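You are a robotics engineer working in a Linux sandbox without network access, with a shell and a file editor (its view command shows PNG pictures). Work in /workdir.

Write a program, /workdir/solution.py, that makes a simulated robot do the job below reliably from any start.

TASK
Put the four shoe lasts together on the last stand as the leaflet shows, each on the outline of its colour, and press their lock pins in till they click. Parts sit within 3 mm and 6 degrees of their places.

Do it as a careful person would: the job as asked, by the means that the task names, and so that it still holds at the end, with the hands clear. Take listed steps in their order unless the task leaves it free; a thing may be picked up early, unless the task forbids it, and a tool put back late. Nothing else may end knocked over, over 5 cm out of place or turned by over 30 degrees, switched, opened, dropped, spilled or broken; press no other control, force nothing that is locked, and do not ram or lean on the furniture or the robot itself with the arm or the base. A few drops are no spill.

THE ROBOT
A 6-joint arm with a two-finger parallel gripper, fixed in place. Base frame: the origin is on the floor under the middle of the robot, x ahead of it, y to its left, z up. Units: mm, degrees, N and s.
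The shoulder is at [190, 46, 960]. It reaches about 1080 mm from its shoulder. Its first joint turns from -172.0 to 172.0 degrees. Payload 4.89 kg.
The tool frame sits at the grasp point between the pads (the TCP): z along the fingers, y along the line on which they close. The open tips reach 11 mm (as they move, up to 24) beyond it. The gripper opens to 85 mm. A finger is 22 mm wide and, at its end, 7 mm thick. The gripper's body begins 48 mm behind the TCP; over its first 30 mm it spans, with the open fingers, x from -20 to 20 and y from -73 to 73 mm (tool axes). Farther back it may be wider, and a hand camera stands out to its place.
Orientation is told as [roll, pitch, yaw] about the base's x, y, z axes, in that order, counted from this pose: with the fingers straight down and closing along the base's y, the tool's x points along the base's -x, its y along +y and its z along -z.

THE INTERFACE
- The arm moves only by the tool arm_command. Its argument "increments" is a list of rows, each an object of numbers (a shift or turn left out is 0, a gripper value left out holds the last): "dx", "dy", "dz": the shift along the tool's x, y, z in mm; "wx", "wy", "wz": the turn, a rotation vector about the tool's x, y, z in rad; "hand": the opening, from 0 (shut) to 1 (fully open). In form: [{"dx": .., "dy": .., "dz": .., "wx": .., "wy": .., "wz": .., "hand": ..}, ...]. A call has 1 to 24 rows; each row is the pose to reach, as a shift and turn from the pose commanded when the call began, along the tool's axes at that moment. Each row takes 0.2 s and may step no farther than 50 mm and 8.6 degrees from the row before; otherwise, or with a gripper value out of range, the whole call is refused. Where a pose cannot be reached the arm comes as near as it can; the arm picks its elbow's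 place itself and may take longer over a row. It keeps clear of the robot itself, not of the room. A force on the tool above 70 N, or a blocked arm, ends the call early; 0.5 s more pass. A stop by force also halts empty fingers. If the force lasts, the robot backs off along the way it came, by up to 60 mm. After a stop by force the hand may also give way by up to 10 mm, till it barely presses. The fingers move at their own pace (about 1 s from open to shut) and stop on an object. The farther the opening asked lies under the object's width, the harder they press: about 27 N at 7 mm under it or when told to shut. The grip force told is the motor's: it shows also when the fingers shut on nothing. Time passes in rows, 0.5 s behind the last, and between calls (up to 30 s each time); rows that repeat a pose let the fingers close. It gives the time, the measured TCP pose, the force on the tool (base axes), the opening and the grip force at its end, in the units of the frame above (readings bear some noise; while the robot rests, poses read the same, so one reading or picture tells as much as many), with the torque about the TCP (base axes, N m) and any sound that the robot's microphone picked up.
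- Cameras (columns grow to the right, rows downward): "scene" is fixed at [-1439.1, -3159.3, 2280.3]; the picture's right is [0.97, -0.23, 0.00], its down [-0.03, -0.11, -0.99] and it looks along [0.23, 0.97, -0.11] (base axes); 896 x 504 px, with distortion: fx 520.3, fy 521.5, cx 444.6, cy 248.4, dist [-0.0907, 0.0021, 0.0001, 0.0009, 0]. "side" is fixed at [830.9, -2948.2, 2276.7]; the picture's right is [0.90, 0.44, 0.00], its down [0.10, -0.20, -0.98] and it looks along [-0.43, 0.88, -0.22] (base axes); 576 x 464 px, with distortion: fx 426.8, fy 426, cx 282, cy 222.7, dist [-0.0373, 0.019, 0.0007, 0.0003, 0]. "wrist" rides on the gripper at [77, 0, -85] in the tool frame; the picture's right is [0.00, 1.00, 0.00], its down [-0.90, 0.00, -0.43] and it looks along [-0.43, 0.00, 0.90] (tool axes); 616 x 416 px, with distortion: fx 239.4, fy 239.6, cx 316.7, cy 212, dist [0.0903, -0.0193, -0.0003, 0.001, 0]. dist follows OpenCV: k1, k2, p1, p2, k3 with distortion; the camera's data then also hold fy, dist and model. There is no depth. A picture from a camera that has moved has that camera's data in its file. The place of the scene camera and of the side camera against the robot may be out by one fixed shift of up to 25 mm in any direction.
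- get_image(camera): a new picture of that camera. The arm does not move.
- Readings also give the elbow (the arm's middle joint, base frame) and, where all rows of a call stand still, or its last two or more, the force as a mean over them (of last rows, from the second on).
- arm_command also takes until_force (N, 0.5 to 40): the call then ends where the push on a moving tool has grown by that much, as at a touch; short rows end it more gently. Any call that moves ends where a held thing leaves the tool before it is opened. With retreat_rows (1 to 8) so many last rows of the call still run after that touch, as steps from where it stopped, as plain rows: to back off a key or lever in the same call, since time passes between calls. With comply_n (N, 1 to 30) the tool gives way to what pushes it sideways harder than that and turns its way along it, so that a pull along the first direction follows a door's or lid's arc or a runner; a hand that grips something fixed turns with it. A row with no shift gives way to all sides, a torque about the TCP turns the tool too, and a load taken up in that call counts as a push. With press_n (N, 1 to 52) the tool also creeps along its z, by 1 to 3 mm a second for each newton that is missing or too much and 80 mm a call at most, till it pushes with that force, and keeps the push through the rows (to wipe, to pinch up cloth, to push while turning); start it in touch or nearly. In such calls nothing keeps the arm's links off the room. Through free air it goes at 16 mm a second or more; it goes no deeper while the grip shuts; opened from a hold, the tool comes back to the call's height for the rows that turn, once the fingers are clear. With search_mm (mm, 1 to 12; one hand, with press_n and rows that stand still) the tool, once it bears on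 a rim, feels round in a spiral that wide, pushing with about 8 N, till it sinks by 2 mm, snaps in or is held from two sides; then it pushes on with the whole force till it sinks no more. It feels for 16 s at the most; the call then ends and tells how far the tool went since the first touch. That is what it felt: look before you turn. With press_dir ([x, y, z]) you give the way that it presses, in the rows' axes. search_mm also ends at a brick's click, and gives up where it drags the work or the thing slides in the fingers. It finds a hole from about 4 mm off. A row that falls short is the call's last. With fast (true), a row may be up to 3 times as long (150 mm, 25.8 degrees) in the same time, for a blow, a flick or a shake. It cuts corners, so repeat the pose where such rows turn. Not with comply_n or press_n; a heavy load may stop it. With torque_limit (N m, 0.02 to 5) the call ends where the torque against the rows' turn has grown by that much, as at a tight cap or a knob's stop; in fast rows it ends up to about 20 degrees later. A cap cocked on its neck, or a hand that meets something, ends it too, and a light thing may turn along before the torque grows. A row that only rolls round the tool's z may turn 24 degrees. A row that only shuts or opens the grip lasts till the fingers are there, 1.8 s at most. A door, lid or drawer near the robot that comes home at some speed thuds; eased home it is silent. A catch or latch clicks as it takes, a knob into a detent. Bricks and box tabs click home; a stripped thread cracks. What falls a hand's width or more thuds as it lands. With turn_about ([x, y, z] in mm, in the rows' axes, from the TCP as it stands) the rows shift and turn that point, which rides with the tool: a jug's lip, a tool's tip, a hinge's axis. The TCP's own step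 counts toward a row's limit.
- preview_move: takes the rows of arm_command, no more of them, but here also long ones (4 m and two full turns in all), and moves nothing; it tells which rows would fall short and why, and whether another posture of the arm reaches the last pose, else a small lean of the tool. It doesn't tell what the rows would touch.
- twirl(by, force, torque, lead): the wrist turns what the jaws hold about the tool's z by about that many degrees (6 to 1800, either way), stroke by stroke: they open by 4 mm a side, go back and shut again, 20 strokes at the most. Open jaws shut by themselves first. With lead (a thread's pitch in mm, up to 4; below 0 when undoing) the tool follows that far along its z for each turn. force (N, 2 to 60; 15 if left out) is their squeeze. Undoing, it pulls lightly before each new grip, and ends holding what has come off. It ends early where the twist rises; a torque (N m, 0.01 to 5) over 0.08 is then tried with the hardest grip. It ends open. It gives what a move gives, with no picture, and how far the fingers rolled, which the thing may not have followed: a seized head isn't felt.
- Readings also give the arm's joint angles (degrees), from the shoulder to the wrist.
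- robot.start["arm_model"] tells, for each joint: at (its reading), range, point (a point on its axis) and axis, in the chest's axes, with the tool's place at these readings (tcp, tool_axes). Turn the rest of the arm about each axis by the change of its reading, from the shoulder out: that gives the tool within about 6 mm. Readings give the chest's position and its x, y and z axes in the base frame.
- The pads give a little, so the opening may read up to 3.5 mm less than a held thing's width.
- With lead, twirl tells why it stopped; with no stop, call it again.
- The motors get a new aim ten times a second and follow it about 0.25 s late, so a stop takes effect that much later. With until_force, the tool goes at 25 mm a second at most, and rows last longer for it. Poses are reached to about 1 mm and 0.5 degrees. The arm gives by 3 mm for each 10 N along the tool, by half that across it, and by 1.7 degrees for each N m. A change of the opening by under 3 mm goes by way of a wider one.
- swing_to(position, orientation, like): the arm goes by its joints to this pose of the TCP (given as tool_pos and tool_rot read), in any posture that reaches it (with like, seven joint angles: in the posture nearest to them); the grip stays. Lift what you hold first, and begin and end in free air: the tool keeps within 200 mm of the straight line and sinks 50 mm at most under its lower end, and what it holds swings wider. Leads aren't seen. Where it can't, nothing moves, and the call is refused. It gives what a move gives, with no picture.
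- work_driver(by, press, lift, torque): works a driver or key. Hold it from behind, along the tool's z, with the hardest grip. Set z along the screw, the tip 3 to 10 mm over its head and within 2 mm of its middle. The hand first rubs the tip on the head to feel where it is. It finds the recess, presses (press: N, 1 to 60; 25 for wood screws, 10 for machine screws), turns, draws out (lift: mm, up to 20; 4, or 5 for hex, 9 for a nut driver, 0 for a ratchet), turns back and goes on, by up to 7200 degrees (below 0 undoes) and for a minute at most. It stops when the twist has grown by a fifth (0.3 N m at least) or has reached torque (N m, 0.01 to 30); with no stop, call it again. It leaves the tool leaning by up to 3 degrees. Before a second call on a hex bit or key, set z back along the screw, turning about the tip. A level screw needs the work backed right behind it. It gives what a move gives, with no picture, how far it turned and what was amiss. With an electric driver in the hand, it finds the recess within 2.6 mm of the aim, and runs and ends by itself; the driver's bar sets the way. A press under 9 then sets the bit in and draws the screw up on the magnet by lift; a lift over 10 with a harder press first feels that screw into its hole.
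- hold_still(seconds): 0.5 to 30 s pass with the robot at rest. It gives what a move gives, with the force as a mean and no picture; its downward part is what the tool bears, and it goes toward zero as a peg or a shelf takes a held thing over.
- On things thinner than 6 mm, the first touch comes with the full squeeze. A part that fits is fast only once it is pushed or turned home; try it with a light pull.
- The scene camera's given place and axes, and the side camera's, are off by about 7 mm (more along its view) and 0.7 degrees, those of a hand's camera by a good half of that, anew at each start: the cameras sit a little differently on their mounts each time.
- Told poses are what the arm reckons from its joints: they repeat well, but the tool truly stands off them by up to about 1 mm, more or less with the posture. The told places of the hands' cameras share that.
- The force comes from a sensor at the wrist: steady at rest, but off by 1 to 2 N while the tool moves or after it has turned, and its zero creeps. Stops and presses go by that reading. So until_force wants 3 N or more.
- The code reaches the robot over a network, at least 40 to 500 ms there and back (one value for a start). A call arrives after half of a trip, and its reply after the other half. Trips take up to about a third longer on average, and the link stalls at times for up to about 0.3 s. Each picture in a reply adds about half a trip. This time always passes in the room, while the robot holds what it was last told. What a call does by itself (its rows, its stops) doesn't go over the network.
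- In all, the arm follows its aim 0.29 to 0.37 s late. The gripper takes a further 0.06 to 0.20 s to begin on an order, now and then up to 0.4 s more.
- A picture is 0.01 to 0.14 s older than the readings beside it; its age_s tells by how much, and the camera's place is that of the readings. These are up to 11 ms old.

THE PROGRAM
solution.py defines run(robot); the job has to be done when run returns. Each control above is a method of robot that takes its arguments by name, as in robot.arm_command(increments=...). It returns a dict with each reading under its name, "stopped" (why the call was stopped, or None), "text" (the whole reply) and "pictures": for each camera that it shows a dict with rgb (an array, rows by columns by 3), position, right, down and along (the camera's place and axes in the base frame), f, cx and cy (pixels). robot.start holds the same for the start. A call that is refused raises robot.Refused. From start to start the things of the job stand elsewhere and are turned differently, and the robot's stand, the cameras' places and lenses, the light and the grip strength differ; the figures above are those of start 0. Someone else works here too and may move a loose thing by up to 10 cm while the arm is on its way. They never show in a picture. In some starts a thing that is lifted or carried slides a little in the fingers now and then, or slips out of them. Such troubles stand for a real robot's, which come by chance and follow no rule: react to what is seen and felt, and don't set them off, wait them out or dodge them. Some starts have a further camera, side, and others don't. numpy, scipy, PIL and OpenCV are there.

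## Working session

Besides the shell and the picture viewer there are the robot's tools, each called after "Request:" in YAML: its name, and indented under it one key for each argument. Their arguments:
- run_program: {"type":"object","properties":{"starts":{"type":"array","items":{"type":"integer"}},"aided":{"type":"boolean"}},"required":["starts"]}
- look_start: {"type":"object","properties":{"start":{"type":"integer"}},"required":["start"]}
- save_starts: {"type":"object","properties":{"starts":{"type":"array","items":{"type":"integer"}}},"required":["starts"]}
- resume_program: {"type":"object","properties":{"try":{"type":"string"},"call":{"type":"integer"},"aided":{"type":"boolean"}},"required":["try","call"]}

Start 0 reads:
t: 0.0
tool_pos: [359.9, -439.3, 1072.6]
tool_rot: [0.0, 0.0, 0.2]
contact_force: [0.0, 0.0, 0.0]
ft_torque: [0.0, 0.0, 0.0]
finger_gap: 85.3
grasp_force: 0.1
joint angles: [-70.3, 3.9, 0.0, 96.2, 100.2, 90.0, -70.5]
elbow: [76.1, -25.0, 1384.0]
chest position: [-0.1, 0.1, 959.8]
chest axes: [[1.0, 0.0004, 0.0], [-0.0004, 1.0, 0.0], [0.0, 0.0, 1.0]]
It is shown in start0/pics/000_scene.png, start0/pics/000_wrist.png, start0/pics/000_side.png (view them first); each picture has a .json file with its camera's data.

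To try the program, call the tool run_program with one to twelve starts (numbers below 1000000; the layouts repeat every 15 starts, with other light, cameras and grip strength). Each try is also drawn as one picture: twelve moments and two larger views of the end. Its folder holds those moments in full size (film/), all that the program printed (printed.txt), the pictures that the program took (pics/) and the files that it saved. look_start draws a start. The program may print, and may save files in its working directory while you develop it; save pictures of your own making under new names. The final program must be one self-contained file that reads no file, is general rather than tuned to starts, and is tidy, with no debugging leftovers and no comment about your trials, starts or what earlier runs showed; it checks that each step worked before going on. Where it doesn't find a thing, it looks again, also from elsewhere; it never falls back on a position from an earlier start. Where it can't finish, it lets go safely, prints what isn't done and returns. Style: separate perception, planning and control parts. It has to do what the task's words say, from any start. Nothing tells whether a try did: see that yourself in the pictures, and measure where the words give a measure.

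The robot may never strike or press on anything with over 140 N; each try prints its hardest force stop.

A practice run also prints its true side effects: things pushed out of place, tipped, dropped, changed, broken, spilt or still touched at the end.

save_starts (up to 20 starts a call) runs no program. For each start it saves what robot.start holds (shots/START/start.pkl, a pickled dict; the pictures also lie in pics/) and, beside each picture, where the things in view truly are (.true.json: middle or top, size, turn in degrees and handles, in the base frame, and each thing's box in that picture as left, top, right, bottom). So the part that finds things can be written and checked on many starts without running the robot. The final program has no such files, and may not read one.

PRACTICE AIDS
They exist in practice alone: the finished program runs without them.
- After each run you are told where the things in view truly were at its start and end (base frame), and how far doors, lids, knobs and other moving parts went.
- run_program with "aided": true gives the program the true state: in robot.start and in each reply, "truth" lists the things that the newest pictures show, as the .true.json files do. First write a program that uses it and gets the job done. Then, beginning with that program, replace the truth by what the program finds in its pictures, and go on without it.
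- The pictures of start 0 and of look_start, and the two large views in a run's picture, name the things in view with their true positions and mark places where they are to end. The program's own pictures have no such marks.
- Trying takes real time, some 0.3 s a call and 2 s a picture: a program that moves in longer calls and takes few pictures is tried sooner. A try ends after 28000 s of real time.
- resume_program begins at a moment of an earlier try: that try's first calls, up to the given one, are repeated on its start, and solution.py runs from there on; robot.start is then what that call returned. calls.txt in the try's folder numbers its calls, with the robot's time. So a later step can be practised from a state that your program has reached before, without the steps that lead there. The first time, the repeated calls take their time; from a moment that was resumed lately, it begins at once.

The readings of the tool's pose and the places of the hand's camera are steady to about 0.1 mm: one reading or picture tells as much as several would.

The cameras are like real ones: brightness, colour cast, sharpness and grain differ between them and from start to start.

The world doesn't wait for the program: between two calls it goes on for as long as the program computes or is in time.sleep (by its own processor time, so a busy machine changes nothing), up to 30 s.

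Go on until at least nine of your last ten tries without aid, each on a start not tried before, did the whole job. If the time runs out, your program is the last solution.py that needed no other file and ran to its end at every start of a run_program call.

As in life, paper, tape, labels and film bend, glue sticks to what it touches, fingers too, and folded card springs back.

```bash
cd /workdir; ls -laR . | head -60; cat start0/pics/*.json; nproc; free -g
```

```text
.:
total 16
drwxr-xr-x  4 agent agent 4096 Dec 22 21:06 .
drwxr-xr-x 22 root  root  4096 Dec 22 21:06 ..
drwxr-xr-x  2 agent agent 4096 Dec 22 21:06 pics
drwxr-xr-x  3 agent agent 4096 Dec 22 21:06 start0

./pics:
total 8
drwxr-xr-x 2 agent agent 4096 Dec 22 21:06 .
drwxr-xr-x 4 agent agent 4096 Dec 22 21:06 ..

./start0:
total 12
drwxr-xr-x 3 agent agent 4096 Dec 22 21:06 .
drwxr-xr-x 4 agent agent 4096 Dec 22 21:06 ..
drwxr-xr-x 2 agent agent 4096 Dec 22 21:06 pics

./start0/pics:
total 1408
drwxr-xr-x 2 agent agent   4096 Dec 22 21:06 .
drwxr-xr-x 3 agent agent   4096 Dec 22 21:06 ..
-rw-r--r-- 1 agent agent    277 Jan  1  1970 000_scene.json
-rw-r--r-- 1 agent agent 614614 Jan  1  1970 000_scene.png
-rw-r--r-- 1 agent agent    274 Jan  1  1970 000_side.json
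-rw-r--r-- 1 agent agent 423776 Jan  1  1970 000_side.png
-rw-r--r-- 1 agent agent    273 Jan  1  1970 000_wrist.json
-rw-r--r-- 1 agent agent 372786 Jan  1  1970 000_wrist.png
{"position": [-1439.1, -3159.3, 2280.3], "right": [0.973, -0.2309, 0.0], "down": [-0.0257, -0.1082, -0.9938], "along": [0.2295, 0.9669, -0.1112], "f": 520.3, "cx": 444.6, "cy": 248.4, "fy": 521.5, "dist": [-0.0907, 0.0021, 0.0001, 0.0009, 0], "model": "radial", "age_s": 0.077}{"position": [830.9, -2948.2, 2276.7], "right": [0.8975, 0.4411, 0.0], "down": [0.0967, -0.1967, -0.9757], "along": [-0.4304, 0.8756, -0.2192], "f": 426.8, "cx": 282.0, "cy": 222.7, "fy": 426.0, "dist": [-0.0373, 0.019, 0.0007, 0.0003, 0], "model": "radial", "age_s": 0.083}{"position": [282.9, -439.6, 1157.0], "right": [-0.0047, 1.0, -0.0004], "down": [0.9027, 0.0044, 0.4302], "along": [0.4302, 0.0016, -0.9027], "f": 239.4, "cx": 316.7, "cy": 212.0, "fy": 239.6, "dist": [0.0903, -0.0193, -0.0003, 0.001, 0], "model": "radial", "age_s": 0.072}2
               total        used        free      shared  buff/cache   available
Mem:               3           0           3           0           0           3
Swap:              0           0           0
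```

View /workdir/start0/pics/000_scene.png

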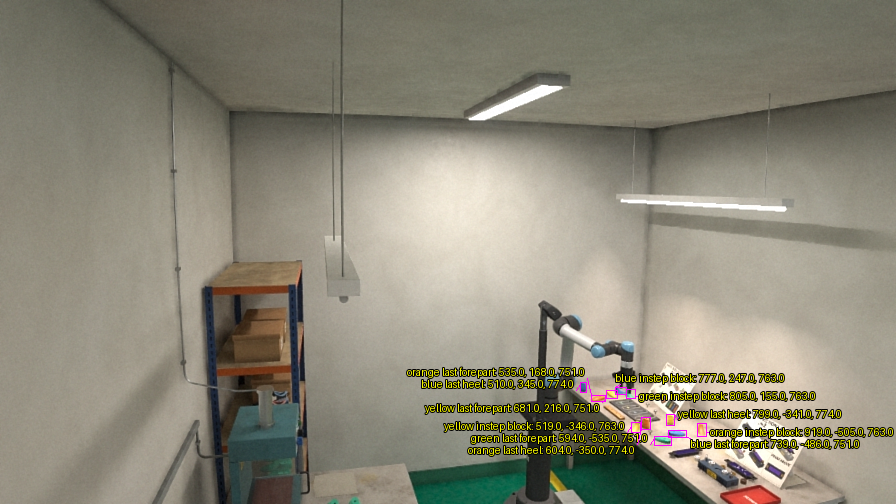

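View /workdir/start0/pics/000_wrist.png

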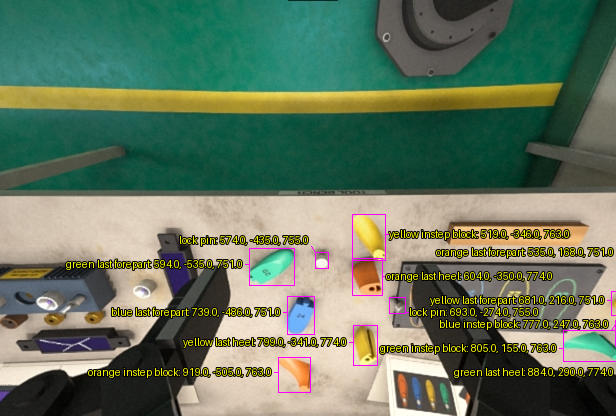

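View /workdir/start0/pics/000_side.png

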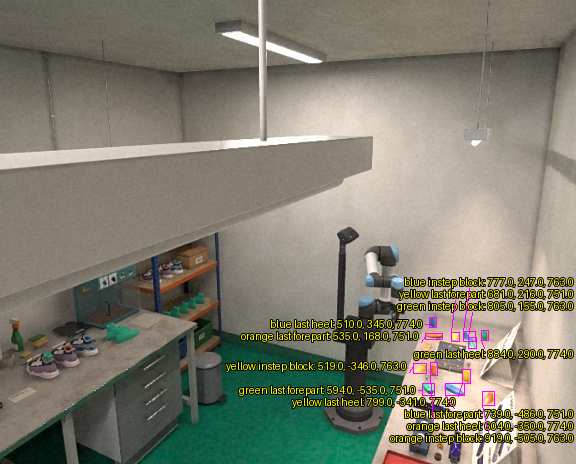

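Request:
save_starts:
  starts: [0,1,2,3,4,5,6,7,8,9,10,11,12,13,14]

```text
shots/0: start.pkl, pics/000_scene.true.json, pics/000_wrist.true.json, pics/000_side.true.json
shots/1: start.pkl, pics/000_scene.true.json, pics/000_wrist.true.json, pics/000_side.true.json
shots/2: start.pkl, pics/000_scene.true.json, pics/000_wrist.true.json, pics/000_side.true.json
shots/3: start.pkl, pics/000_scene.true.json, pics/000_wrist.true.json
shots/4: start.pkl, pics/000_scene.true.json, pics/000_wrist.true.json
shots/5: start.pkl, pics/000_scene.true.json, pics/000_wrist.true.json
shots/6: start.pkl, pics/000_scene.true.json, pics/000_wrist.true.json, pics/000_side.true.json
shots/7: start.pkl, pics/000_scene.true.json, pics/000_wrist.true.json, pics/000_side.true.json
shots/8: start.pkl, pics/000_scene.true.json, pics/000_wrist.true.json
shots/9: start.pkl, pics/000_scene.true.json, pics/000_wrist.true.json, pics/000_side.true.json
shots/10: start.pkl, pics/000_scene.true.json, pics/000_wrist.true.json
shots/11: start.pkl, pics/000_scene.true.json, pics/000_wrist.true.json, pics/000_side.true.json
shots/12: start.pkl, pics/000_scene.true.json, pics/000_wrist.true.json
shots/13: start.pkl, pics/000_scene.true.json, pics/000_wrist.true.json, pics/000_side.true.json
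shots/14: start.pkl, pics/000_scene.true.json, pics/000_wrist.true.json
```

```bash
cd /workdir; ls shots/0 shots/0/pics; cat shots/0/pics/000_wrist.true.json; echo; cat shots/0/pics/000_scene.true.json | head -c 3000; python -c "
import pickle
s=pickle.load(open('shots/0/start.pkl','rb'))
for k,v in s.items():
    if k!='pictures': print(k,':',v)
print({k:{a:(b if a!='rgb' else b.shape) for a,b in v.items()} for k,v in s['pictures'].items()})
"; python -V; pip list 2>/dev/null
```

```text
shots/0:
pics
start.pkl

shots/0/pics:
000_scene.json
000_scene.png
000_scene.true.json
000_side.json
000_side.png
000_side.true.json
000_wrist.json
000_wrist.png
000_wrist.true.json
{"time_s": 0.0, "things": [{"name": "green last heel", "centre": [884.0, 290.0, 774.0], "size": [40.0, 37.0, 68.0], "yaw": 178.0, "tilt": 0, "foot_top_z": [740.0, 808.0], "box": [622, 360, 645, 389]}, {"name": "green last forepart", "centre": [594.0, -535.0, 751.0], "size": [103.0, 47.0, 22.0], "yaw": 121.0, "tilt": 0, "foot_top_z": [740.0, 762.0], "box": [249, 248, 294, 285]}, {"name": "green instep block", "centre": [805.0, 155.0, 763.0], "size": [74.0, 39.0, 46.0], "yaw": -59.0, "tilt": 0, "foot_top_z": [740.0, 786.0], "box": [563, 330, 625, 361]}, {"name": "yellow last heel", "centre": [799.0, -341.0, 774.0], "size": [42.0, 40.0, 68.0], "yaw": 138.0, "tilt": 0, "foot_top_z": [740.0, 808.0], "box": [353, 325, 377, 365]}, {"name": "yellow last forepart", "centre": [681.0, 216.0, 751.0], "size": [108.0, 50.0, 22.0], "yaw": -90.0, "tilt": 0, "foot_top_z": [740.0, 762.0], "box": [611, 291, 643, 315]}, {"name": "yellow instep block", "centre": [519.0, -346.0, 763.0], "size": [78.0, 41.0, 46.0], "yaw": -148.0, "tilt": 0, "foot_top_z": [740.0, 786.0], "box": [352, 214, 385, 260]}, {"name": "blue last heel",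 "centre": [510.0, 345.0, 774.0], "size": [45.0, 42.0, 68.0], "yaw": 143.0, "tilt": 0, "foot_top_z": [740.0, 808.0]}, {"name": "blue last forepart", "centre": [739.0, -486.0, 751.0], "size": [114.0, 53.0, 22.0], "yaw": -19.0, "tilt": 0, "foot_top_z": [740.0, 762.0], "box": [287, 296, 314, 334]}, {"name": "blue instep block", "centre": [777.0, 247.0, 763.0], "size": [82.0, 44.0, 46.0], "yaw": -16.0, "tilt": 0, "foot_top_z": [740.0, 786.0], "box": [615, 320, 644, 346]}, {"name": "orange last heel", "centre": [604.0, -350.0, 774.0], "size": [47.0, 44.0, 68.0], "yaw": 100.0, "tilt": 0, "foot_top_z": [740.0, 808.0], "box": [352, 258, 382, 295]}, {"name": "orange last forepart", "centre": [535.0, 168.0, 751.0], "size": [119.0, 55.0, 22.0], "yaw": -173.0, "tilt": 0, "foot_top_z": [740.0, 762.0], "box": [635, 241, 642, 268]}, {"name": "orange instep block", "centre": [919.0, -505.0, 763.0], "size": [86.0, 46.0, 46.0], "yaw": -118.0, "tilt": 0, "foot_top_z": [740.0, 786.0], "box": [278, 357, 310, 392]}, {"name": "lock pin", "centre": [693.0, -274.0, 755.0], "size": [25.0, 25.0, 31.0], "yaw": -80.0, "tilt": 35, "foot_top_z": [733.0, 777.0], "box": [389, 297, 405, 313]}, {"name": "lock pin", "centre": [574.0, -435.0, 755.0], "size": [25.0, 25.0, 31.0], "yaw": -104.0, "tilt": 0, "foot_top_z": [740.0, 771.0], "box": [315, 252, 328, 268]}]}
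{"time_s": 0.0, "things": [{"name": "green last heel", "centre": [884.0, 290.0, 774.0], "size": [40.0, 37.0, 68.0], "yaw": 178.0, "tilt": 0, "foot_top_z": [740.0, 808.0]}, {"name": "green last forepart", "centre": [594.0, -535.0, 751.0], "size": [103.0, 47.0, 22.0], "yaw": 121.0, "tilt": 0, "foot_top_z": [740.0, 762.0], "box": [654, 436, 671, 445]}, {"name": "green instep block", "centre": [805.0, 155.0, 763.0], "size": [74.0, 39.0, 46.0], "yaw": -59.0, "tilt": 0, "foot_top_z": [740.0, 786.0], "box": [626, 389, 635, 398]}, {"name": "yellow last heel", "centre": [799.0, -341.0, 774.0], "size": [42.0, 40.0, 68.0], "yaw": 138.0, "tilt": 0, "foot_top_z": [740.0, 808.0], "box": [666, 414, 674, 425]}, {"name": "yellow last forepart", "centre": [681.0, 216.0, 751.0], "size": [108.0, 50.0, 22.0], "yaw": -90.0, "tilt": 0, "foot_top_z": [740.0, 762.0], "box": [606, 390, 617, 398]}, {"name": "yellow instep block", "centre": [519.0, -346.0, 763.0], "size": [78.0, 41.0, 46.0], "yaw": -148.0, "tilt": 0, "foot_top_z": [740.0, 786.0], "box": [631, 422, 640, 432]}, {"name": "blue last heel", "centre": [510.0, 345.0, 774.0], "size": [45.0, 42.0, 68.0], "yaw": 143.0, "tilt": 0, "foot_top_z": [740.0, 808.0], "box": [580, 382, 586, 392]}, {"name": "blue last forepart", "centre": [739.0, -486.0, 751.0], "size": [114.0, 53.0, 22.0], "yaw": -19.0, "tilt": 0, "foot_top_z": [740.0, 762.0], "box": [668, 430, 686, 437]}, {"name": "blue instep block", "centre": [777.0, 247.0, 763.0], "size": [82.0, 44.0, 46.0], "yaw": -16.0, "tilt": 0, "foot_top_z": [740.0, 786.0], "box": [615, 387, 626, 394]}, {"name": "orange last heel", "centre": [604.0, -350.0, 774.0], "size": [47.0, 44.0, 68.0], "yaw": 100.0, "tilt": 0, "foot_top_z": [740.0, 808.0], "box": [641, 417, 650, 429]}, {"name": "orange last forepart",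 "centre": [535.0, 168.0, 751.0], "size": [119.0, 55.0, 22.0], "yaw": -173.0, "tilt": 0, "foot_top_z": [740.0, 762.0], "box": [591, 395, 605, 401]}, {"name": "orange instep block", "centre": [919.0, -505.0, 763.0], "size": [86.0, 46.0, 46.0], "yaw": -118.0, "tilt": 0, "foot_top_z": [740.0, 786.0], "box": [697, 423, 706, 436]}, {"name": "lock pin", "centre": [693.0, -274.0, 755.0], "size": [25.0, 25.0, 31.0], "yaw": -80.0, "tilt": 35, "foot_top_z": [733.0, 777.0]}, {"name": "lock pin", "centre": [574.0, -435.0, 755.0], "size": [25.0, 25.0, 31.0], "yaw": -104.0, "tilt": 0, "foot_top_z": [740.0, 771.0]}]}stopped : None
text : t: 0.0
tool_pos: [359.9, -439.3, 1072.6]
tool_rot: [0.0, 0.0, 0.2]
contact_force: [0.0, 0.0, 0.0]
ft_torque: [0.0, 0.0, 0.0]
finger_gap: 85.3
grasp_force: 0.1
joint angles: [-70.3, 3.9, 0.0, 96.2, 100.2, 90.0, -70.5]
elbow: [76.1, -25.0, 1384.0]
chest position: [-0.1, 0.1, 959.8]
chest axes: [[1.0, 0.0004, 0.0], [-0.0004, 1.0, 0.0], [0.0, 0.0, 1.0]]
t : 0.0
tool_pos : [359.9, -439.3, 1072.6]
tool_rot : [0.0, 0.0, 0.2]
contact_force : [0.0, 0.0, 0.0]
ft_torque : [0.0, 0.0, 0.0]
finger_gap : 85.3
grasp_force : 0.1
joint angles : [-70.3, 3.9, 0.0, 96.2, 100.2, 90.0, -70.5]
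elbow : [76.1, -25.0, 1384.0]
chest position : [-0.1, 0.1, 959.8]
chest axes : [[1.0, 0.0004, 0.0], [-0.0004, 1.0, 0.0], [0.0, 0.0, 1.0]]
arm_model : {'at': [-70.27, 3.94, 0.0, 96.25, 100.17, 90.01, -70.47], 'range': [[-170.0, 170.0], [-95.0, 112.0], [0.0, 0.0], [2.0, 164.0], [-66.0, 273.0], [-170.0, 170.0], [-175.0, 175.0]], 'point': [[60.0, 0.0, 0.0], [189.9, 46.6, 0.0], [189.9, 46.6, 0.0], [76.5, -25.1, 424.0], [206.7, -388.3, 354.7], [326.2, -345.4, 354.7], [360.0, -439.5, 254.6]], 'axis': [[0.0, 0.0, 1.0], [0.9413, 0.3376, 0.0], [0.0, 0.0, 0.0], [0.9413, 0.3376, 0.0], [-0.9413, -0.3376, 0.0], [-0.3376, 0.9413, 0.0003], [-0.0003, 0.0002, -1.0]], 'slides': [False, False, False, False, False, False, False], 'tcp': [359.9, -439.5, 112.6], 'tool_axes': [[-1.0, -0.0034, 0.0003], [-0.0034, 1.0, 0.0002], [-0.0003, 0.0002, -1.0]]}
{'scene': {'position': array([-1439.1, -3159.3,  2280.3]), 'right': array([ 0.973 , -0.2309,  0.    ]), 'down': array([-0.0257, -0.1082, -0.9938]), 'along': array([ 0.2295,  0.9669, -0.1112]), 'f': 520.3, 'cx': 444.6, 'cy': 248.4, 'fy': 521.5, 'dist': array([-0.0907,  0.0021,  0.0001,  0.0009,  0.    ]), 'model': 'radial', 'age_s': 0.077, 'rgb': (504, 896, 3)}, 'wrist': {'position': array([ 282.9, -439.6, 1157. ]), 'right': array([-4.7e-03,  1.0e+00, -4.0e-04]), 'down': array([0.9027, 0.0044, 0.4302]), 'along': array([ 0.4302,  0.0016, -0.9027]), 'f': 239.4, 'cx': 316.7, 'cy': 212.0, 'fy': 239.6, 'dist': array([ 0.0903, -0.0193, -0.0003,  0.001 ,  0.    ]), 'model': 'radial', 'age_s': 0.072, 'rgb': (416, 616, 3)}, 'side': {'position': array([  830.9, -2948.2,  2276.7]), 'right': array([0.8975, 0.4411, 0.    ]), 'down': array([ 0.0967, -0.1967, -0.9757]), 'along': array([-0.4304,  0.8756, -0.2192]), 'f': 426.8, 'cx': 282.0, 'cy': 222.7, 'fy': 426.0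, 'dist': array([-0.0373,  0.019 ,  0.0007,  0.0003,  0.    ]), 'model': 'radial', 'age_s': 0.083, 'rgb': (464, 576, 3)}}
Python 3.13.15
```

```bash
cd /workdir; python -c "
import pickle, json, glob, numpy as np, cv2, scipy
print(cv2.__version__, np.__version__, scipy.__version__)
ims=[]
for i in range(15):
    s=pickle.load(open(f'shots/{i}/start.pkl','rb'))
    w=s['pictures']['wrist']
    print(i,s['tool_pos'],s['tool_rot'],s['chest position'],s['joint angles'],w['rgb'].shape,w['f'],w['dist'],w['position'],w['along'])
    ims.append(cv2.resize(w['rgb'][:,:,::-1],(616,416)))
    seen={}
    for f in glob.glob(f'shots/{i}/pics/*.true.json'):
        j=json.load(open(f))
        for t in j['things']:
            seen[(t['name'],tuple(t['centre']))]=t
        if set(j)!={'time_s','things'}: print(set(j))
    for k,t in sorted(seen.items()):
        if i<3 or 'pin' in k[0] or 'green' in k[0] or not ('last' in k[0] or 'instep' in k[0]) : print('   ',{a:b for a,b in t.items() if a!='box'}.values())
M=np.vstack([np.hstack(ims[r*3:r*3+3]) for r in range(5)])
cv2.imwrite('m.png',M)
"
```

```text
4.12.0 2.3.5 1.16.1
0 [359.9, -439.3, 1072.6] [0.0, 0.0, 0.2] [-0.1, 0.1, 959.8] [-70.3, 3.9, 0.0, 96.2, 100.2, 90.0, -70.5] (416, 616, 3) 239.4 [ 0.0903 -0.0193 -0.0003  0.001   0.    ] [ 282.9 -439.6 1157. ] [ 0.4302  0.0016 -0.9027]
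    dict_values(['blue instep block', [777.0, 247.0, 763.0], [82.0, 44.0, 46.0], -16.0, 0, [740.0, 786.0]])
    dict_values(['blue last forepart', [739.0, -486.0, 751.0], [114.0, 53.0, 22.0], -19.0, 0, [740.0, 762.0]])
    dict_values(['blue last heel', [510.0, 345.0, 774.0], [45.0, 42.0, 68.0], 143.0, 0, [740.0, 808.0]])
    dict_values(['green instep block', [805.0, 155.0, 763.0], [74.0, 39.0, 46.0], -59.0, 0, [740.0, 786.0]])
    dict_values(['green last forepart', [594.0, -535.0, 751.0], [103.0, 47.0, 22.0], 121.0, 0, [740.0, 762.0]])
    dict_values(['green last heel', [884.0, 290.0, 774.0], [40.0, 37.0, 68.0], 178.0, 0, [740.0, 808.0]])
    dict_values(['lock pin', [574.0, -435.0, 755.0], [25.0, 25.0, 31.0], -104.0, 0, [740.0, 771.0]])
    dict_values(['lock pin', [693.0, -274.0, 755.0], [25.0, 25.0, 31.0], -80.0, 35, [733.0, 777.0]])
    dict_values(['orange instep block', [919.0, -505.0, 763.0], [86.0, 46.0, 46.0], -118.0, 0, [740.0, 786.0]])
    dict_values(['orange last forepart', [535.0, 168.0, 751.0], [119.0, 55.0, 22.0], -173.0, 0, [740.0, 762.0]])
    dict_values(['orange last heel', [604.0, -350.0, 774.0], [47.0, 44.0, 68.0], 100.0, 0, [740.0, 808.0]])
    dict_values(['yellow instep block', [519.0, -346.0, 763.0], [78.0, 41.0, 46.0], -148.0, 0, [740.0, 786.0]])
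    dict_values(['yellow last forepart', [681.0, 216.0, 751.0], [108.0, 50.0, 22.0], -90.0, 0, [740.0, 762.0]])
    dict_values(['yellow last heel', [799.0, -341.0, 774.0], [42.0, 40.0, 68.0], 138.0, 0, [740.0, 808.0]])
1 [515.9, -291.1, 994.7] [0.0, -0.1, 0.0] [-0.1, -0.0, 960.1] [-46.9, 8.0, 0.0, 103.6, 111.7, 90.0, -46.9] (416, 616, 3) 239.4 [ 0.0903 -0.0193 -0.0003  0.001   0.    ] [ 438.9 -291.4 1079.1] [ 0.4319 -0.0011 -0.9019]
    dict_values(['blue instep block', [453.0, 298.0, 763.0], [82.0, 44.0, 46.0], -118.0, 0, [740.0, 786.0]])
    dict_values(['blue last forepart', [486.0, -477.0, 751.0], [114.0, 53.0, 22.0], 19.0, 0, [740.0, 762.0]])
    dict_values(['blue last heel', [678.0, -92.0, 774.0], [45.0, 42.0, 68.0], -153.0, 0, [740.0, 808.0]])
    dict_values(['green instep block', [734.0, 365.0, 763.0], [74.0, 39.0, 46.0], 159.0, 0, [740.0, 786.0]])
    dict_values(['green last forepart', [369.0, -461.0, 751.0], [103.0, 47.0, 22.0], 109.0, 0, [740.0, 762.0]])
    dict_values(['green last heel', [592.0, 276.0, 774.0], [40.0, 37.0, 68.0], 151.0, 0, [740.0, 808.0]])
    dict_values(['lock pin', [344.0, -375.0, 755.0], [25.0, 25.0, 31.0], -5.0, 0, [740.0, 771.0]])
    dict_values(['lock pin', [420.0, -228.0, 755.0], [25.0, 25.0, 31.0], 26.0, 0, [740.0, 771.0]])
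    dict_values(['lock pin', [582.0, -437.0, 755.0], [25.0, 25.0, 31.0], 8.0, 0, [740.0, 771.0]])
    dict_values(['orange instep block', [549.0, -616.0, 763.0], [86.0, 46.0, 46.0], -11.0, 0, [740.0, 786.0]])
    dict_values(['orange last forepart', [584.0, 158.0, 751.0], [119.0, 55.0, 22.0], -77.0, 0, [740.0, 762.0]])
    dict_values(['orange last heel', [841.0, -358.0, 774.0], [47.0, 44.0, 68.0], 149.0, 0, [740.0, 808.0]])
    dict_values(['pin block', [370.0, -135.0, 749.0], [220.0, 40.0, 18.0], -90.0, 0, [740.0, 758.0]])
    dict_values(['yellow instep block', [544.0, -372.0, 763.0], [78.0, 41.0, 46.0], -176.0, 0, [740.0, 786.0]])
    dict_values(['yellow last forepart', [432.0, 152.0, 751.0], [108.0, 50.0, 22.0], 133.0, 0, [740.0, 762.0]])
    dict_values(['yellow last heel', [684.0, -214.0, 774.0], [42.0, 40.0, 68.0], 155.0, 0, [740.0, 808.0]])
2 [429.9, -253.2, 1009.5] [0.0, 0.0, 0.0] [0.2, 0.1, 960.0] [-51.8, -5.6, 0.0, 115.2, 109.6, 90.0, -51.8] (416, 616, 3) 239.4 [ 0.0903 -0.0193 -0.0003  0.001   0.    ] [ 353.3 -253.6 1094.1] [ 0.4302  0.0013 -0.9027]
    dict_values(['blue instep block', [704.0, 264.0, 763.0], [82.0, 44.0, 46.0], 77.0, 0, [740.0, 786.0]])
    dict_values(['blue last forepart', [570.0, -539.0, 751.0], [114.0, 53.0, 22.0], 151.0, 0, [740.0, 762.0]])
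    dict_values(['blue last heel', [818.0, 225.0, 774.0], [45.0, 42.0, 68.0], 72.0, 0, [740.0, 808.0]])
    dict_values(['green instep block', [583.0, 297.0, 763.0], [74.0, 39.0, 46.0], 159.0, 0, [740.0, 786.0]])
    dict_values(['green last forepart', [620.0, -388.0, 751.0], [103.0, 47.0, 22.0], -9.0, 0, [740.0, 762.0]])
    dict_values(['green last heel', [885.0, -8.0, 774.0], [40.0, 37.0, 68.0], -32.0, 0, [740.0, 808.0]])
    dict_values(['lock pin', [520.0, -164.0, 755.0], [25.0, 25.0, 31.0], -179.0, 0, [740.0, 771.0]])
    dict_values(['lock pin', [523.0, -453.0, 755.0], [25.0, 25.0, 31.0], 134.0, 0, [740.0, 771.0]])
    dict_values(['lock pin', [671.0, -327.0, 755.0], [25.0, 25.0, 31.0], -173.0, 0, [740.0, 771.0]])
    dict_values(['orange instep block', [724.0, -635.0, 763.0], [86.0, 46.0, 46.0], -67.0, 0, [740.0, 786.0]])
    dict_values(['orange last forepart', [627.0, 104.0, 751.0], [119.0, 55.0, 22.0], -16.0, 0, [740.0, 762.0]])
    dict_values(['orange last heel', [850.0, -118.0, 774.0], [47.0, 44.0, 68.0], 13.0, 0, [740.0, 808.0]])
    dict_values(['pin block', [570.0, -135.0, 749.0], [220.0, 40.0, 18.0], -90.0, 0, [740.0, 758.0]])
    dict_values(['yellow instep block', [875.0, -203.0, 763.0], [78.0, 41.0, 46.0], 106.0, 0, [740.0, 786.0]])
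    dict_values(['yellow last forepart', [973.0, 200.0, 751.0], [108.0, 50.0, 22.0], -76.0, 0, [740.0, 762.0]])
    dict_values(['yellow last heel', [740.0, -374.0, 774.0], [42.0, 40.0, 68.0], 165.0, 0, [740.0, 808.0]])
3 [472.4, -130.8, 1070.0] [-0.3, -0.1, 0.5] [0.1, -0.1, 959.9] [-35.5, -10.2, 0.0, 110.0, 100.0, 90.2, -36.0] (416, 616, 3) 239.4 [ 0.0903 -0.0193 -0.0003  0.001   0.    ] [ 394.9 -131.4 1154.8] [ 4.309e-01  4.000e-04 -9.024e-01]
    dict_values(['green instep block', [864.0, -111.0, 763.0], [74.0, 39.0, 46.0], -65.0, 0, [740.0, 786.0]])
    dict_values(['green last forepart', [339.0, -637.0, 751.0], [103.0, 47.0, 22.0], -87.0, 0, [740.0, 762.0]])
    dict_values(['green last heel', [768.0, 50.0, 774.0], [40.0, 37.0, 68.0], 12.0, 0, [740.0, 808.0]])
    dict_values(['lock pin', [309.0, -334.0, 755.0], [25.0, 25.0, 31.0], 50.0, 0, [740.0, 771.0]])
    dict_values(['lock pin', [331.0, -398.0, 755.0], [25.0, 25.0, 31.0], 36.0, 0, [740.0, 771.0]])
    dict_values(['lock pin', [388.0, -196.0, 755.0], [25.0, 25.0, 31.0], -37.0, 0, [740.0, 771.0]])
    dict_values(['lock pin', [495.0, -232.0, 755.0], [25.0, 25.0, 31.0], -8.0, 0, [740.0, 771.0]])
4 [419.2, 401.4, 1029.8] [0.0, 0.0, 0.0] [-0.0, -0.1, 960.1] [33.8, 6.2, 0.0, 100.2, 106.4, 90.0, 33.8] (416, 616, 3) 239.4 [ 0.0903 -0.0193 -0.0003  0.001   0.    ] [ 343.4  401.4 1113.9] [ 0.4302  0.001  -0.9027]
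    dict_values(['green instep block', [879.0, 127.0, 763.0], [74.0, 39.0, 46.0], 81.0, 0, [740.0, 786.0]])
    dict_values(['green last forepart', [749.0, -279.0, 751.0], [103.0, 47.0, 22.0], -141.0, 0, [740.0, 762.0]])
    dict_values(['green last heel', [844.0, 233.0, 774.0], [40.0, 37.0, 68.0], -86.0, 0, [740.0, 808.0]])
    dict_values(['lock pin', [565.0, 175.0, 755.0], [25.0, 25.0, 31.0], -147.0, 0, [740.0, 771.0]])
    dict_values(['lock pin', [617.0, 96.0, 755.0], [25.0, 25.0, 31.0], 48.0, 0, [740.0, 771.0]])
    dict_values(['lock pin', [630.0, 193.0, 755.0], [25.0, 25.0, 31.0], 25.0, 0, [740.0, 771.0]])
    dict_values(['lock pin', [894.0, 40.0, 755.0], [25.0, 25.0, 31.0], 137.0, 0, [740.0, 771.0]])
5 [320.5, -375.1, 1042.2] [0.0, 0.0, 0.0] [0.1, -0.0, 960.1] [-72.3, -5.8, 0.0, 110.3, 104.6, 90.0, -72.3] (416, 616, 3) 239.4 [ 0.0903 -0.0193 -0.0003  0.001   0.    ] [ 243.5 -374.5 1127. ] [ 4.301e-01 -4.000e-04 -9.028e-01]
    dict_values(['green instep block', [865.0, 205.0, 763.0], [74.0, 39.0, 46.0], -135.0, 0, [740.0, 786.0]])
    dict_values(['green last forepart', [712.0, -467.0, 751.0], [103.0, 47.0, 22.0], 162.0, 0, [740.0, 762.0]])
    dict_values(['green last heel', [603.0, 252.0, 774.0], [40.0, 37.0, 68.0], -177.0, 0, [740.0, 808.0]])
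    dict_values(['lock pin', [533.0, 176.0, 755.0], [25.0, 25.0, 31.0], -122.0, 0, [740.0, 771.0]])
    dict_values(['lock pin', [608.0, -124.0, 756.0], [25.0, 25.0, 31.0], -5.0, 0, [740.0, 771.0]])
    dict_values(['lock pin', [782.0, 62.0, 755.0], [25.0, 25.0, 31.0], -34.0, 0, [740.0, 771.0]])
    dict_values(['lock pin', [856.0, 8.0, 755.0], [25.0, 25.0, 31.0], 160.0, 0, [740.0, 771.0]])
6 [368.7, 284.4, 992.9] [0.1, 0.0, 0.1] [0.2, 0.0, 960.0] [24.0, -9.0, 0.0, 120.7, 111.7, 89.9, 23.9] (416, 616, 3) 239.4 [ 0.0903 -0.0193 -0.0003  0.001   0.    ] [ 291.2  284.5 1077.2] [ 4.304e-01  2.000e-04 -9.026e-01]
    dict_values(['green instep block', [851.0, 423.0, 763.0], [74.0, 39.0, 46.0], -15.0, 0, [740.0, 786.0]])
    dict_values(['green last forepart', [808.0, -295.0, 751.0], [103.0, 47.0, 22.0], -10.0, 0, [740.0, 762.0]])
    dict_values(['green last heel', [758.0, 232.0, 774.0], [40.0, 37.0, 68.0], 93.0, 0, [740.0, 808.0]])
    dict_values(['lock pin', [548.0, 64.0, 755.0], [25.0, 25.0, 31.0], -40.0, 0, [740.0, 771.0]])
7 [379.1, -374.1, 1029.6] [-0.1, 0.0, 0.1] [0.1, 0.0, 960.1] [-65.3, -0.3, 0.0, 107.1, 106.9, 90.0, -65.4] (416, 616, 3) 239.4 [ 0.0903 -0.0193 -0.0003  0.001   0.    ] [ 302.6 -373.7 1114.3] [ 4.300e-01 -4.000e-04 -9.028e-01]
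    dict_values(['green instep block', [960.0, 126.0, 763.0], [74.0, 39.0, 46.0], -50.0, 0, [740.0, 786.0]])
    dict_values(['green last forepart', [571.0, -329.0, 751.0], [103.0, 47.0, 22.0], -115.0, 0, [740.0, 762.0]])
    dict_values(['green last heel', [564.0, 200.0, 774.0], [40.0, 37.0, 68.0], -74.0, 0, [740.0, 808.0]])
    dict_values(['lock pin', [602.0, -458.0, 755.0], [25.0, 25.0, 31.0], -84.0, 0, [740.0, 771.0]])
    dict_values(['lock pin', [831.0, -396.0, 755.0], [25.0, 25.0, 31.0], -93.0, 0, [740.0, 771.0]])
    dict_values(['pin block', [570.0, -135.0, 749.0], [220.0, 40.0, 18.0], -90.0, 0, [740.0, 758.0]])
8 [595.4, -211.7, 1032.1] [-0.2, -0.1, 0.1] [0.1, -0.2, 959.9] [-35.0, 11.0, 0.0, 94.2, 105.4, 90.1, -35.1] (416, 616, 3) 239.4 [ 0.0903 -0.0193 -0.0003  0.001   0.    ] [ 518.3 -211.7 1116.5] [ 0.4311 -0.002  -0.9023]
    dict_values(['green instep block', [895.0, 275.0, 763.0], [74.0, 39.0, 46.0], 112.0, 0, [740.0, 786.0]])
    dict_values(['green last forepart', [889.0, -87.0, 751.0], [103.0, 47.0, 22.0], -89.0, 0, [740.0, 762.0]])
    dict_values(['green last heel', [789.0, 507.0, 774.0], [40.0, 37.0, 68.0], -47.0, 0, [740.0, 808.0]])
    dict_values(['lock pin', [518.0, -135.0, 755.0], [25.0, 25.0, 31.0], -22.0, 0, [740.0, 771.0]])
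    dict_values(['lock pin', [528.0, -14.0, 755.0], [25.0, 25.0, 31.0], 111.0, 0, [740.0, 771.0]])
    dict_values(['lock pin', [601.0, 114.0, 755.0], [25.0, 25.0, 31.0], -168.0, 0, [740.0, 771.0]])
    dict_values(['lock pin', [730.0, -286.0, 755.0], [25.0, 25.0, 31.0], 128.0, 0, [740.0, 771.0]])
9 [478.6, -354.8, 1066.4] [0.1, 0.1, 0.0] [-0.2, -0.0, 960.0] [-54.4, 6.5, 0.0, 94.3, 100.7, 90.0, -54.4] (416, 616, 3) 239.4 [ 0.0903 -0.0193 -0.0003  0.001   0.    ] [ 402.3 -355.3 1151.1] [ 0.4286  0.0021 -0.9035]
    dict_values(['green instep block', [723.0, 221.0, 763.0], [74.0, 39.0, 46.0], 65.0, 0, [740.0, 786.0]])
    dict_values(['green last forepart', [898.0, -329.0, 751.0], [103.0, 47.0, 22.0], -51.0, 0, [740.0, 762.0]])
    dict_values(['green last heel', [815.0, 230.0, 774.0], [40.0, 37.0, 68.0], -130.0, 0, [740.0, 808.0]])
    dict_values(['lock pin', [550.0, -191.0, 755.0], [25.0, 25.0, 31.0], 27.0, 0, [740.0, 771.0]])
    dict_values(['lock pin', [567.0, -37.0, 755.0], [25.0, 25.0, 31.0], 106.0, 0, [740.0, 771.0]])
    dict_values(['lock pin', [604.0, -231.0, 755.0], [25.0, 25.0, 31.0], 151.0, 0, [740.0, 771.0]])
    dict_values(['lock pin', [776.0, -296.0, 755.0], [25.0, 25.0, 31.0], -51.0, 0, [740.0, 771.0]])
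10 [239.3, -395.8, 1087.8] [0.0, 0.0, 0.0] [-0.0, 0.0, 959.9] [-83.6, -10.3, 0.0, 107.4, 97.1, 90.0, -83.6] (416, 616, 3) 239.4 [ 0.0903 -0.0193 -0.0003  0.001   0.    ] [ 161.1 -395.4 1171.6] [ 4.286e-01 -9.000e-04 -9.034e-01]
    dict_values(['green instep block', [769.0, 164.0, 763.0], [74.0, 39.0, 46.0], -94.0, 0, [740.0, 786.0]])
    dict_values(['green last forepart', [696.0, -443.0, 751.0], [103.0, 47.0, 22.0], 145.0, 0, [740.0, 762.0]])
    dict_values(['green last heel', [754.0, 247.0, 774.0], [40.0, 37.0, 68.0], 75.0, 0, [740.0, 808.0]])
    dict_values(['lock pin', [542.0, -524.0, 755.0], [25.0, 25.0, 31.0], 44.0, 0, [740.0, 771.0]])
    dict_values(['lock pin', [549.0, -342.0, 755.0], [25.0, 25.0, 31.0], 82.0, 0, [740.0, 771.0]])
    dict_values(['lock pin', [770.0, 46.0, 755.0], [25.0, 25.0, 31.0], -136.0, 0, [740.0, 771.0]])
    dict_values(['lock pin', [813.0, -200.0, 755.0], [25.0, 25.0, 31.0], -118.0, 0, [740.0, 771.0]])
11 [560.2, 15.6, 1051.6] [0.0, 0.0, 0.0] [0.1, 0.1, 960.0] [-13.8, 0.2, 0.0, 103.3, 103.4, 90.0, -13.8] (416, 616, 3) 239.4 [ 0.0903 -0.0193 -0.0003  0.001   0.    ] [ 483.9   15.  1136.2] [ 4.292e-01  7.000e-04 -9.032e-01]
    dict_values(['green instep block', [657.0, 30.0, 763.0], [74.0, 39.0, 46.0], -37.0, 1, [740.0, 787.0]])
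    dict_values(['green last forepart', [907.0, -127.0, 751.0], [103.0, 47.0, 22.0], 77.0, 0, [740.0, 762.0]])
    dict_values(['green last heel', [915.0, 131.0, 774.0], [40.0, 37.0, 68.0], -64.0, 0, [740.0, 808.0]])
    dict_values(['lock pin', [578.0, 71.0, 755.0], [25.0, 25.0, 31.0], -159.0, 0, [740.0, 771.0]])
    dict_values(['lock pin', [613.0, 144.0, 755.0], [25.0, 25.0, 31.0], 26.0, 0, [740.0, 771.0]])
    dict_values(['lock pin', [655.0, -186.0, 755.0], [25.0, 25.0, 31.0], -31.0, 0, [740.0, 771.0]])
    dict_values(['lock pin', [736.0, -351.0, 755.0], [25.0, 25.0, 31.0], -178.0, 0, [740.0, 771.0]])
12 [603.7, -13.2, 1061.3] [0.0, 0.0, 0.0] [-0.1, 0.1, 959.9] [-15.6, 5.9, 0.0, 95.8, 101.7, 90.0, -15.6] (416, 616, 3) 239.4 [ 0.0903 -0.0193 -0.0003  0.001   0.    ] [ 526.8  -13.3 1145.9] [ 0.4303 -0.002  -0.9027]
    dict_values(['green instep block', [823.0, 278.0, 763.0], [74.0, 39.0, 46.0], -174.0, 0, [740.0, 786.0]])
    dict_values(['green last forepart', [952.0, -467.0, 751.0], [103.0, 47.0, 22.0], 78.0, 0, [740.0, 762.0]])
    dict_values(['green last heel', [523.0, 240.0, 774.0], [40.0, 37.0, 68.0], -53.0, 0, [740.0, 808.0]])
    dict_values(['lock pin', [511.0, -297.0, 755.0], [25.0, 25.0, 31.0], 99.0, 0, [740.0, 771.0]])
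    dict_values(['lock pin', [576.0, -271.0, 755.0], [25.0, 25.0, 31.0], -21.0, 0, [740.0, 771.0]])
    dict_values(['lock pin', [629.0, -403.0, 755.0], [25.0, 25.0, 31.0], -107.0, 0, [740.0, 771.0]])
    dict_values(['lock pin', [803.0, -266.0, 755.0], [25.0, 25.0, 31.0], 76.0, 0, [740.0, 771.0]])
13 [347.3, 271.7, 1009.6] [0.0, 0.0, 0.1] [0.1, -0.1, 959.9] [23.5, -13.7, 0.0, 121.7, 108.0, 90.0, 23.5] (416, 616, 3) 239.4 [ 0.0903 -0.0193 -0.0003  0.001   0.    ] [ 271.1  271.5 1094.2] [ 4.305e-01  5.000e-04 -9.026e-01]
    dict_values(['green instep block', [1016.0, 195.0, 763.0], [74.0, 39.0, 46.0], -73.0, 0, [740.0, 786.0]])
    dict_values(['green last forepart', [613.0, -270.0, 751.0], [103.0, 47.0, 22.0], 112.0, 0, [740.0, 762.0]])
    dict_values(['green last heel', [800.0, 421.0, 774.0], [40.0, 37.0, 68.0], 101.0, 0, [740.0, 808.0]])
    dict_values(['lock pin', [563.0, -160.0, 755.0], [25.0, 25.0, 31.0], 79.0, 0, [740.0, 771.0]])
    dict_values(['lock pin', [753.0, 168.0, 755.0], [25.0, 25.0, 31.0], -24.0, 0, [740.0, 771.0]])
    dict_values(['lock pin', [799.0, 248.0, 755.0], [25.0, 25.0, 31.0], -99.0, 0, [740.0, 771.0]])
14 [433.5, -85.5, 1001.0] [0.1, 0.0, 0.0] [0.0, -0.1, 959.9] [-33.4, -15.2, 0.0, 124.1, 108.8, 90.0, -33.3] (416, 616, 3) 239.4 [ 0.0903 -0.0193 -0.0003  0.001   0.    ] [ 357.3  -85.8 1085.5] [ 0.4295  0.001  -0.903 ]
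    dict_values(['green instep block', [880.0, 156.0, 763.0], [74.0, 39.0, 46.0], -85.0, 0, [740.0, 786.0]])
    dict_values(['green last forepart', [703.0, -677.0, 751.0], [103.0, 47.0, 22.0], -170.0, 0, [740.0, 762.0]])
    dict_values(['green last heel', [697.0, 221.0, 774.0], [40.0, 37.0, 68.0], -49.0, 0, [740.0, 808.0]])
    dict_values(['lock pin', [510.0, 40.0, 755.0], [25.0, 25.0, 31.0], -176.0, 0, [740.0, 771.0]])
    dict_values(['lock pin', [658.0, 65.0, 755.0], [25.0, 25.0, 31.0], -11.0, 0, [740.0, 771.0]])
    dict_values(['lock pin', [784.0, -246.0, 755.0], [25.0, 25.0, 31.0], 61.0, 0, [740.0, 771.0]])
    dict_values(['lock pin', [830.0, -83.0, 755.0], [25.0, 25.0, 31.0], 81.0, 0, [740.0, 771.0]])
```

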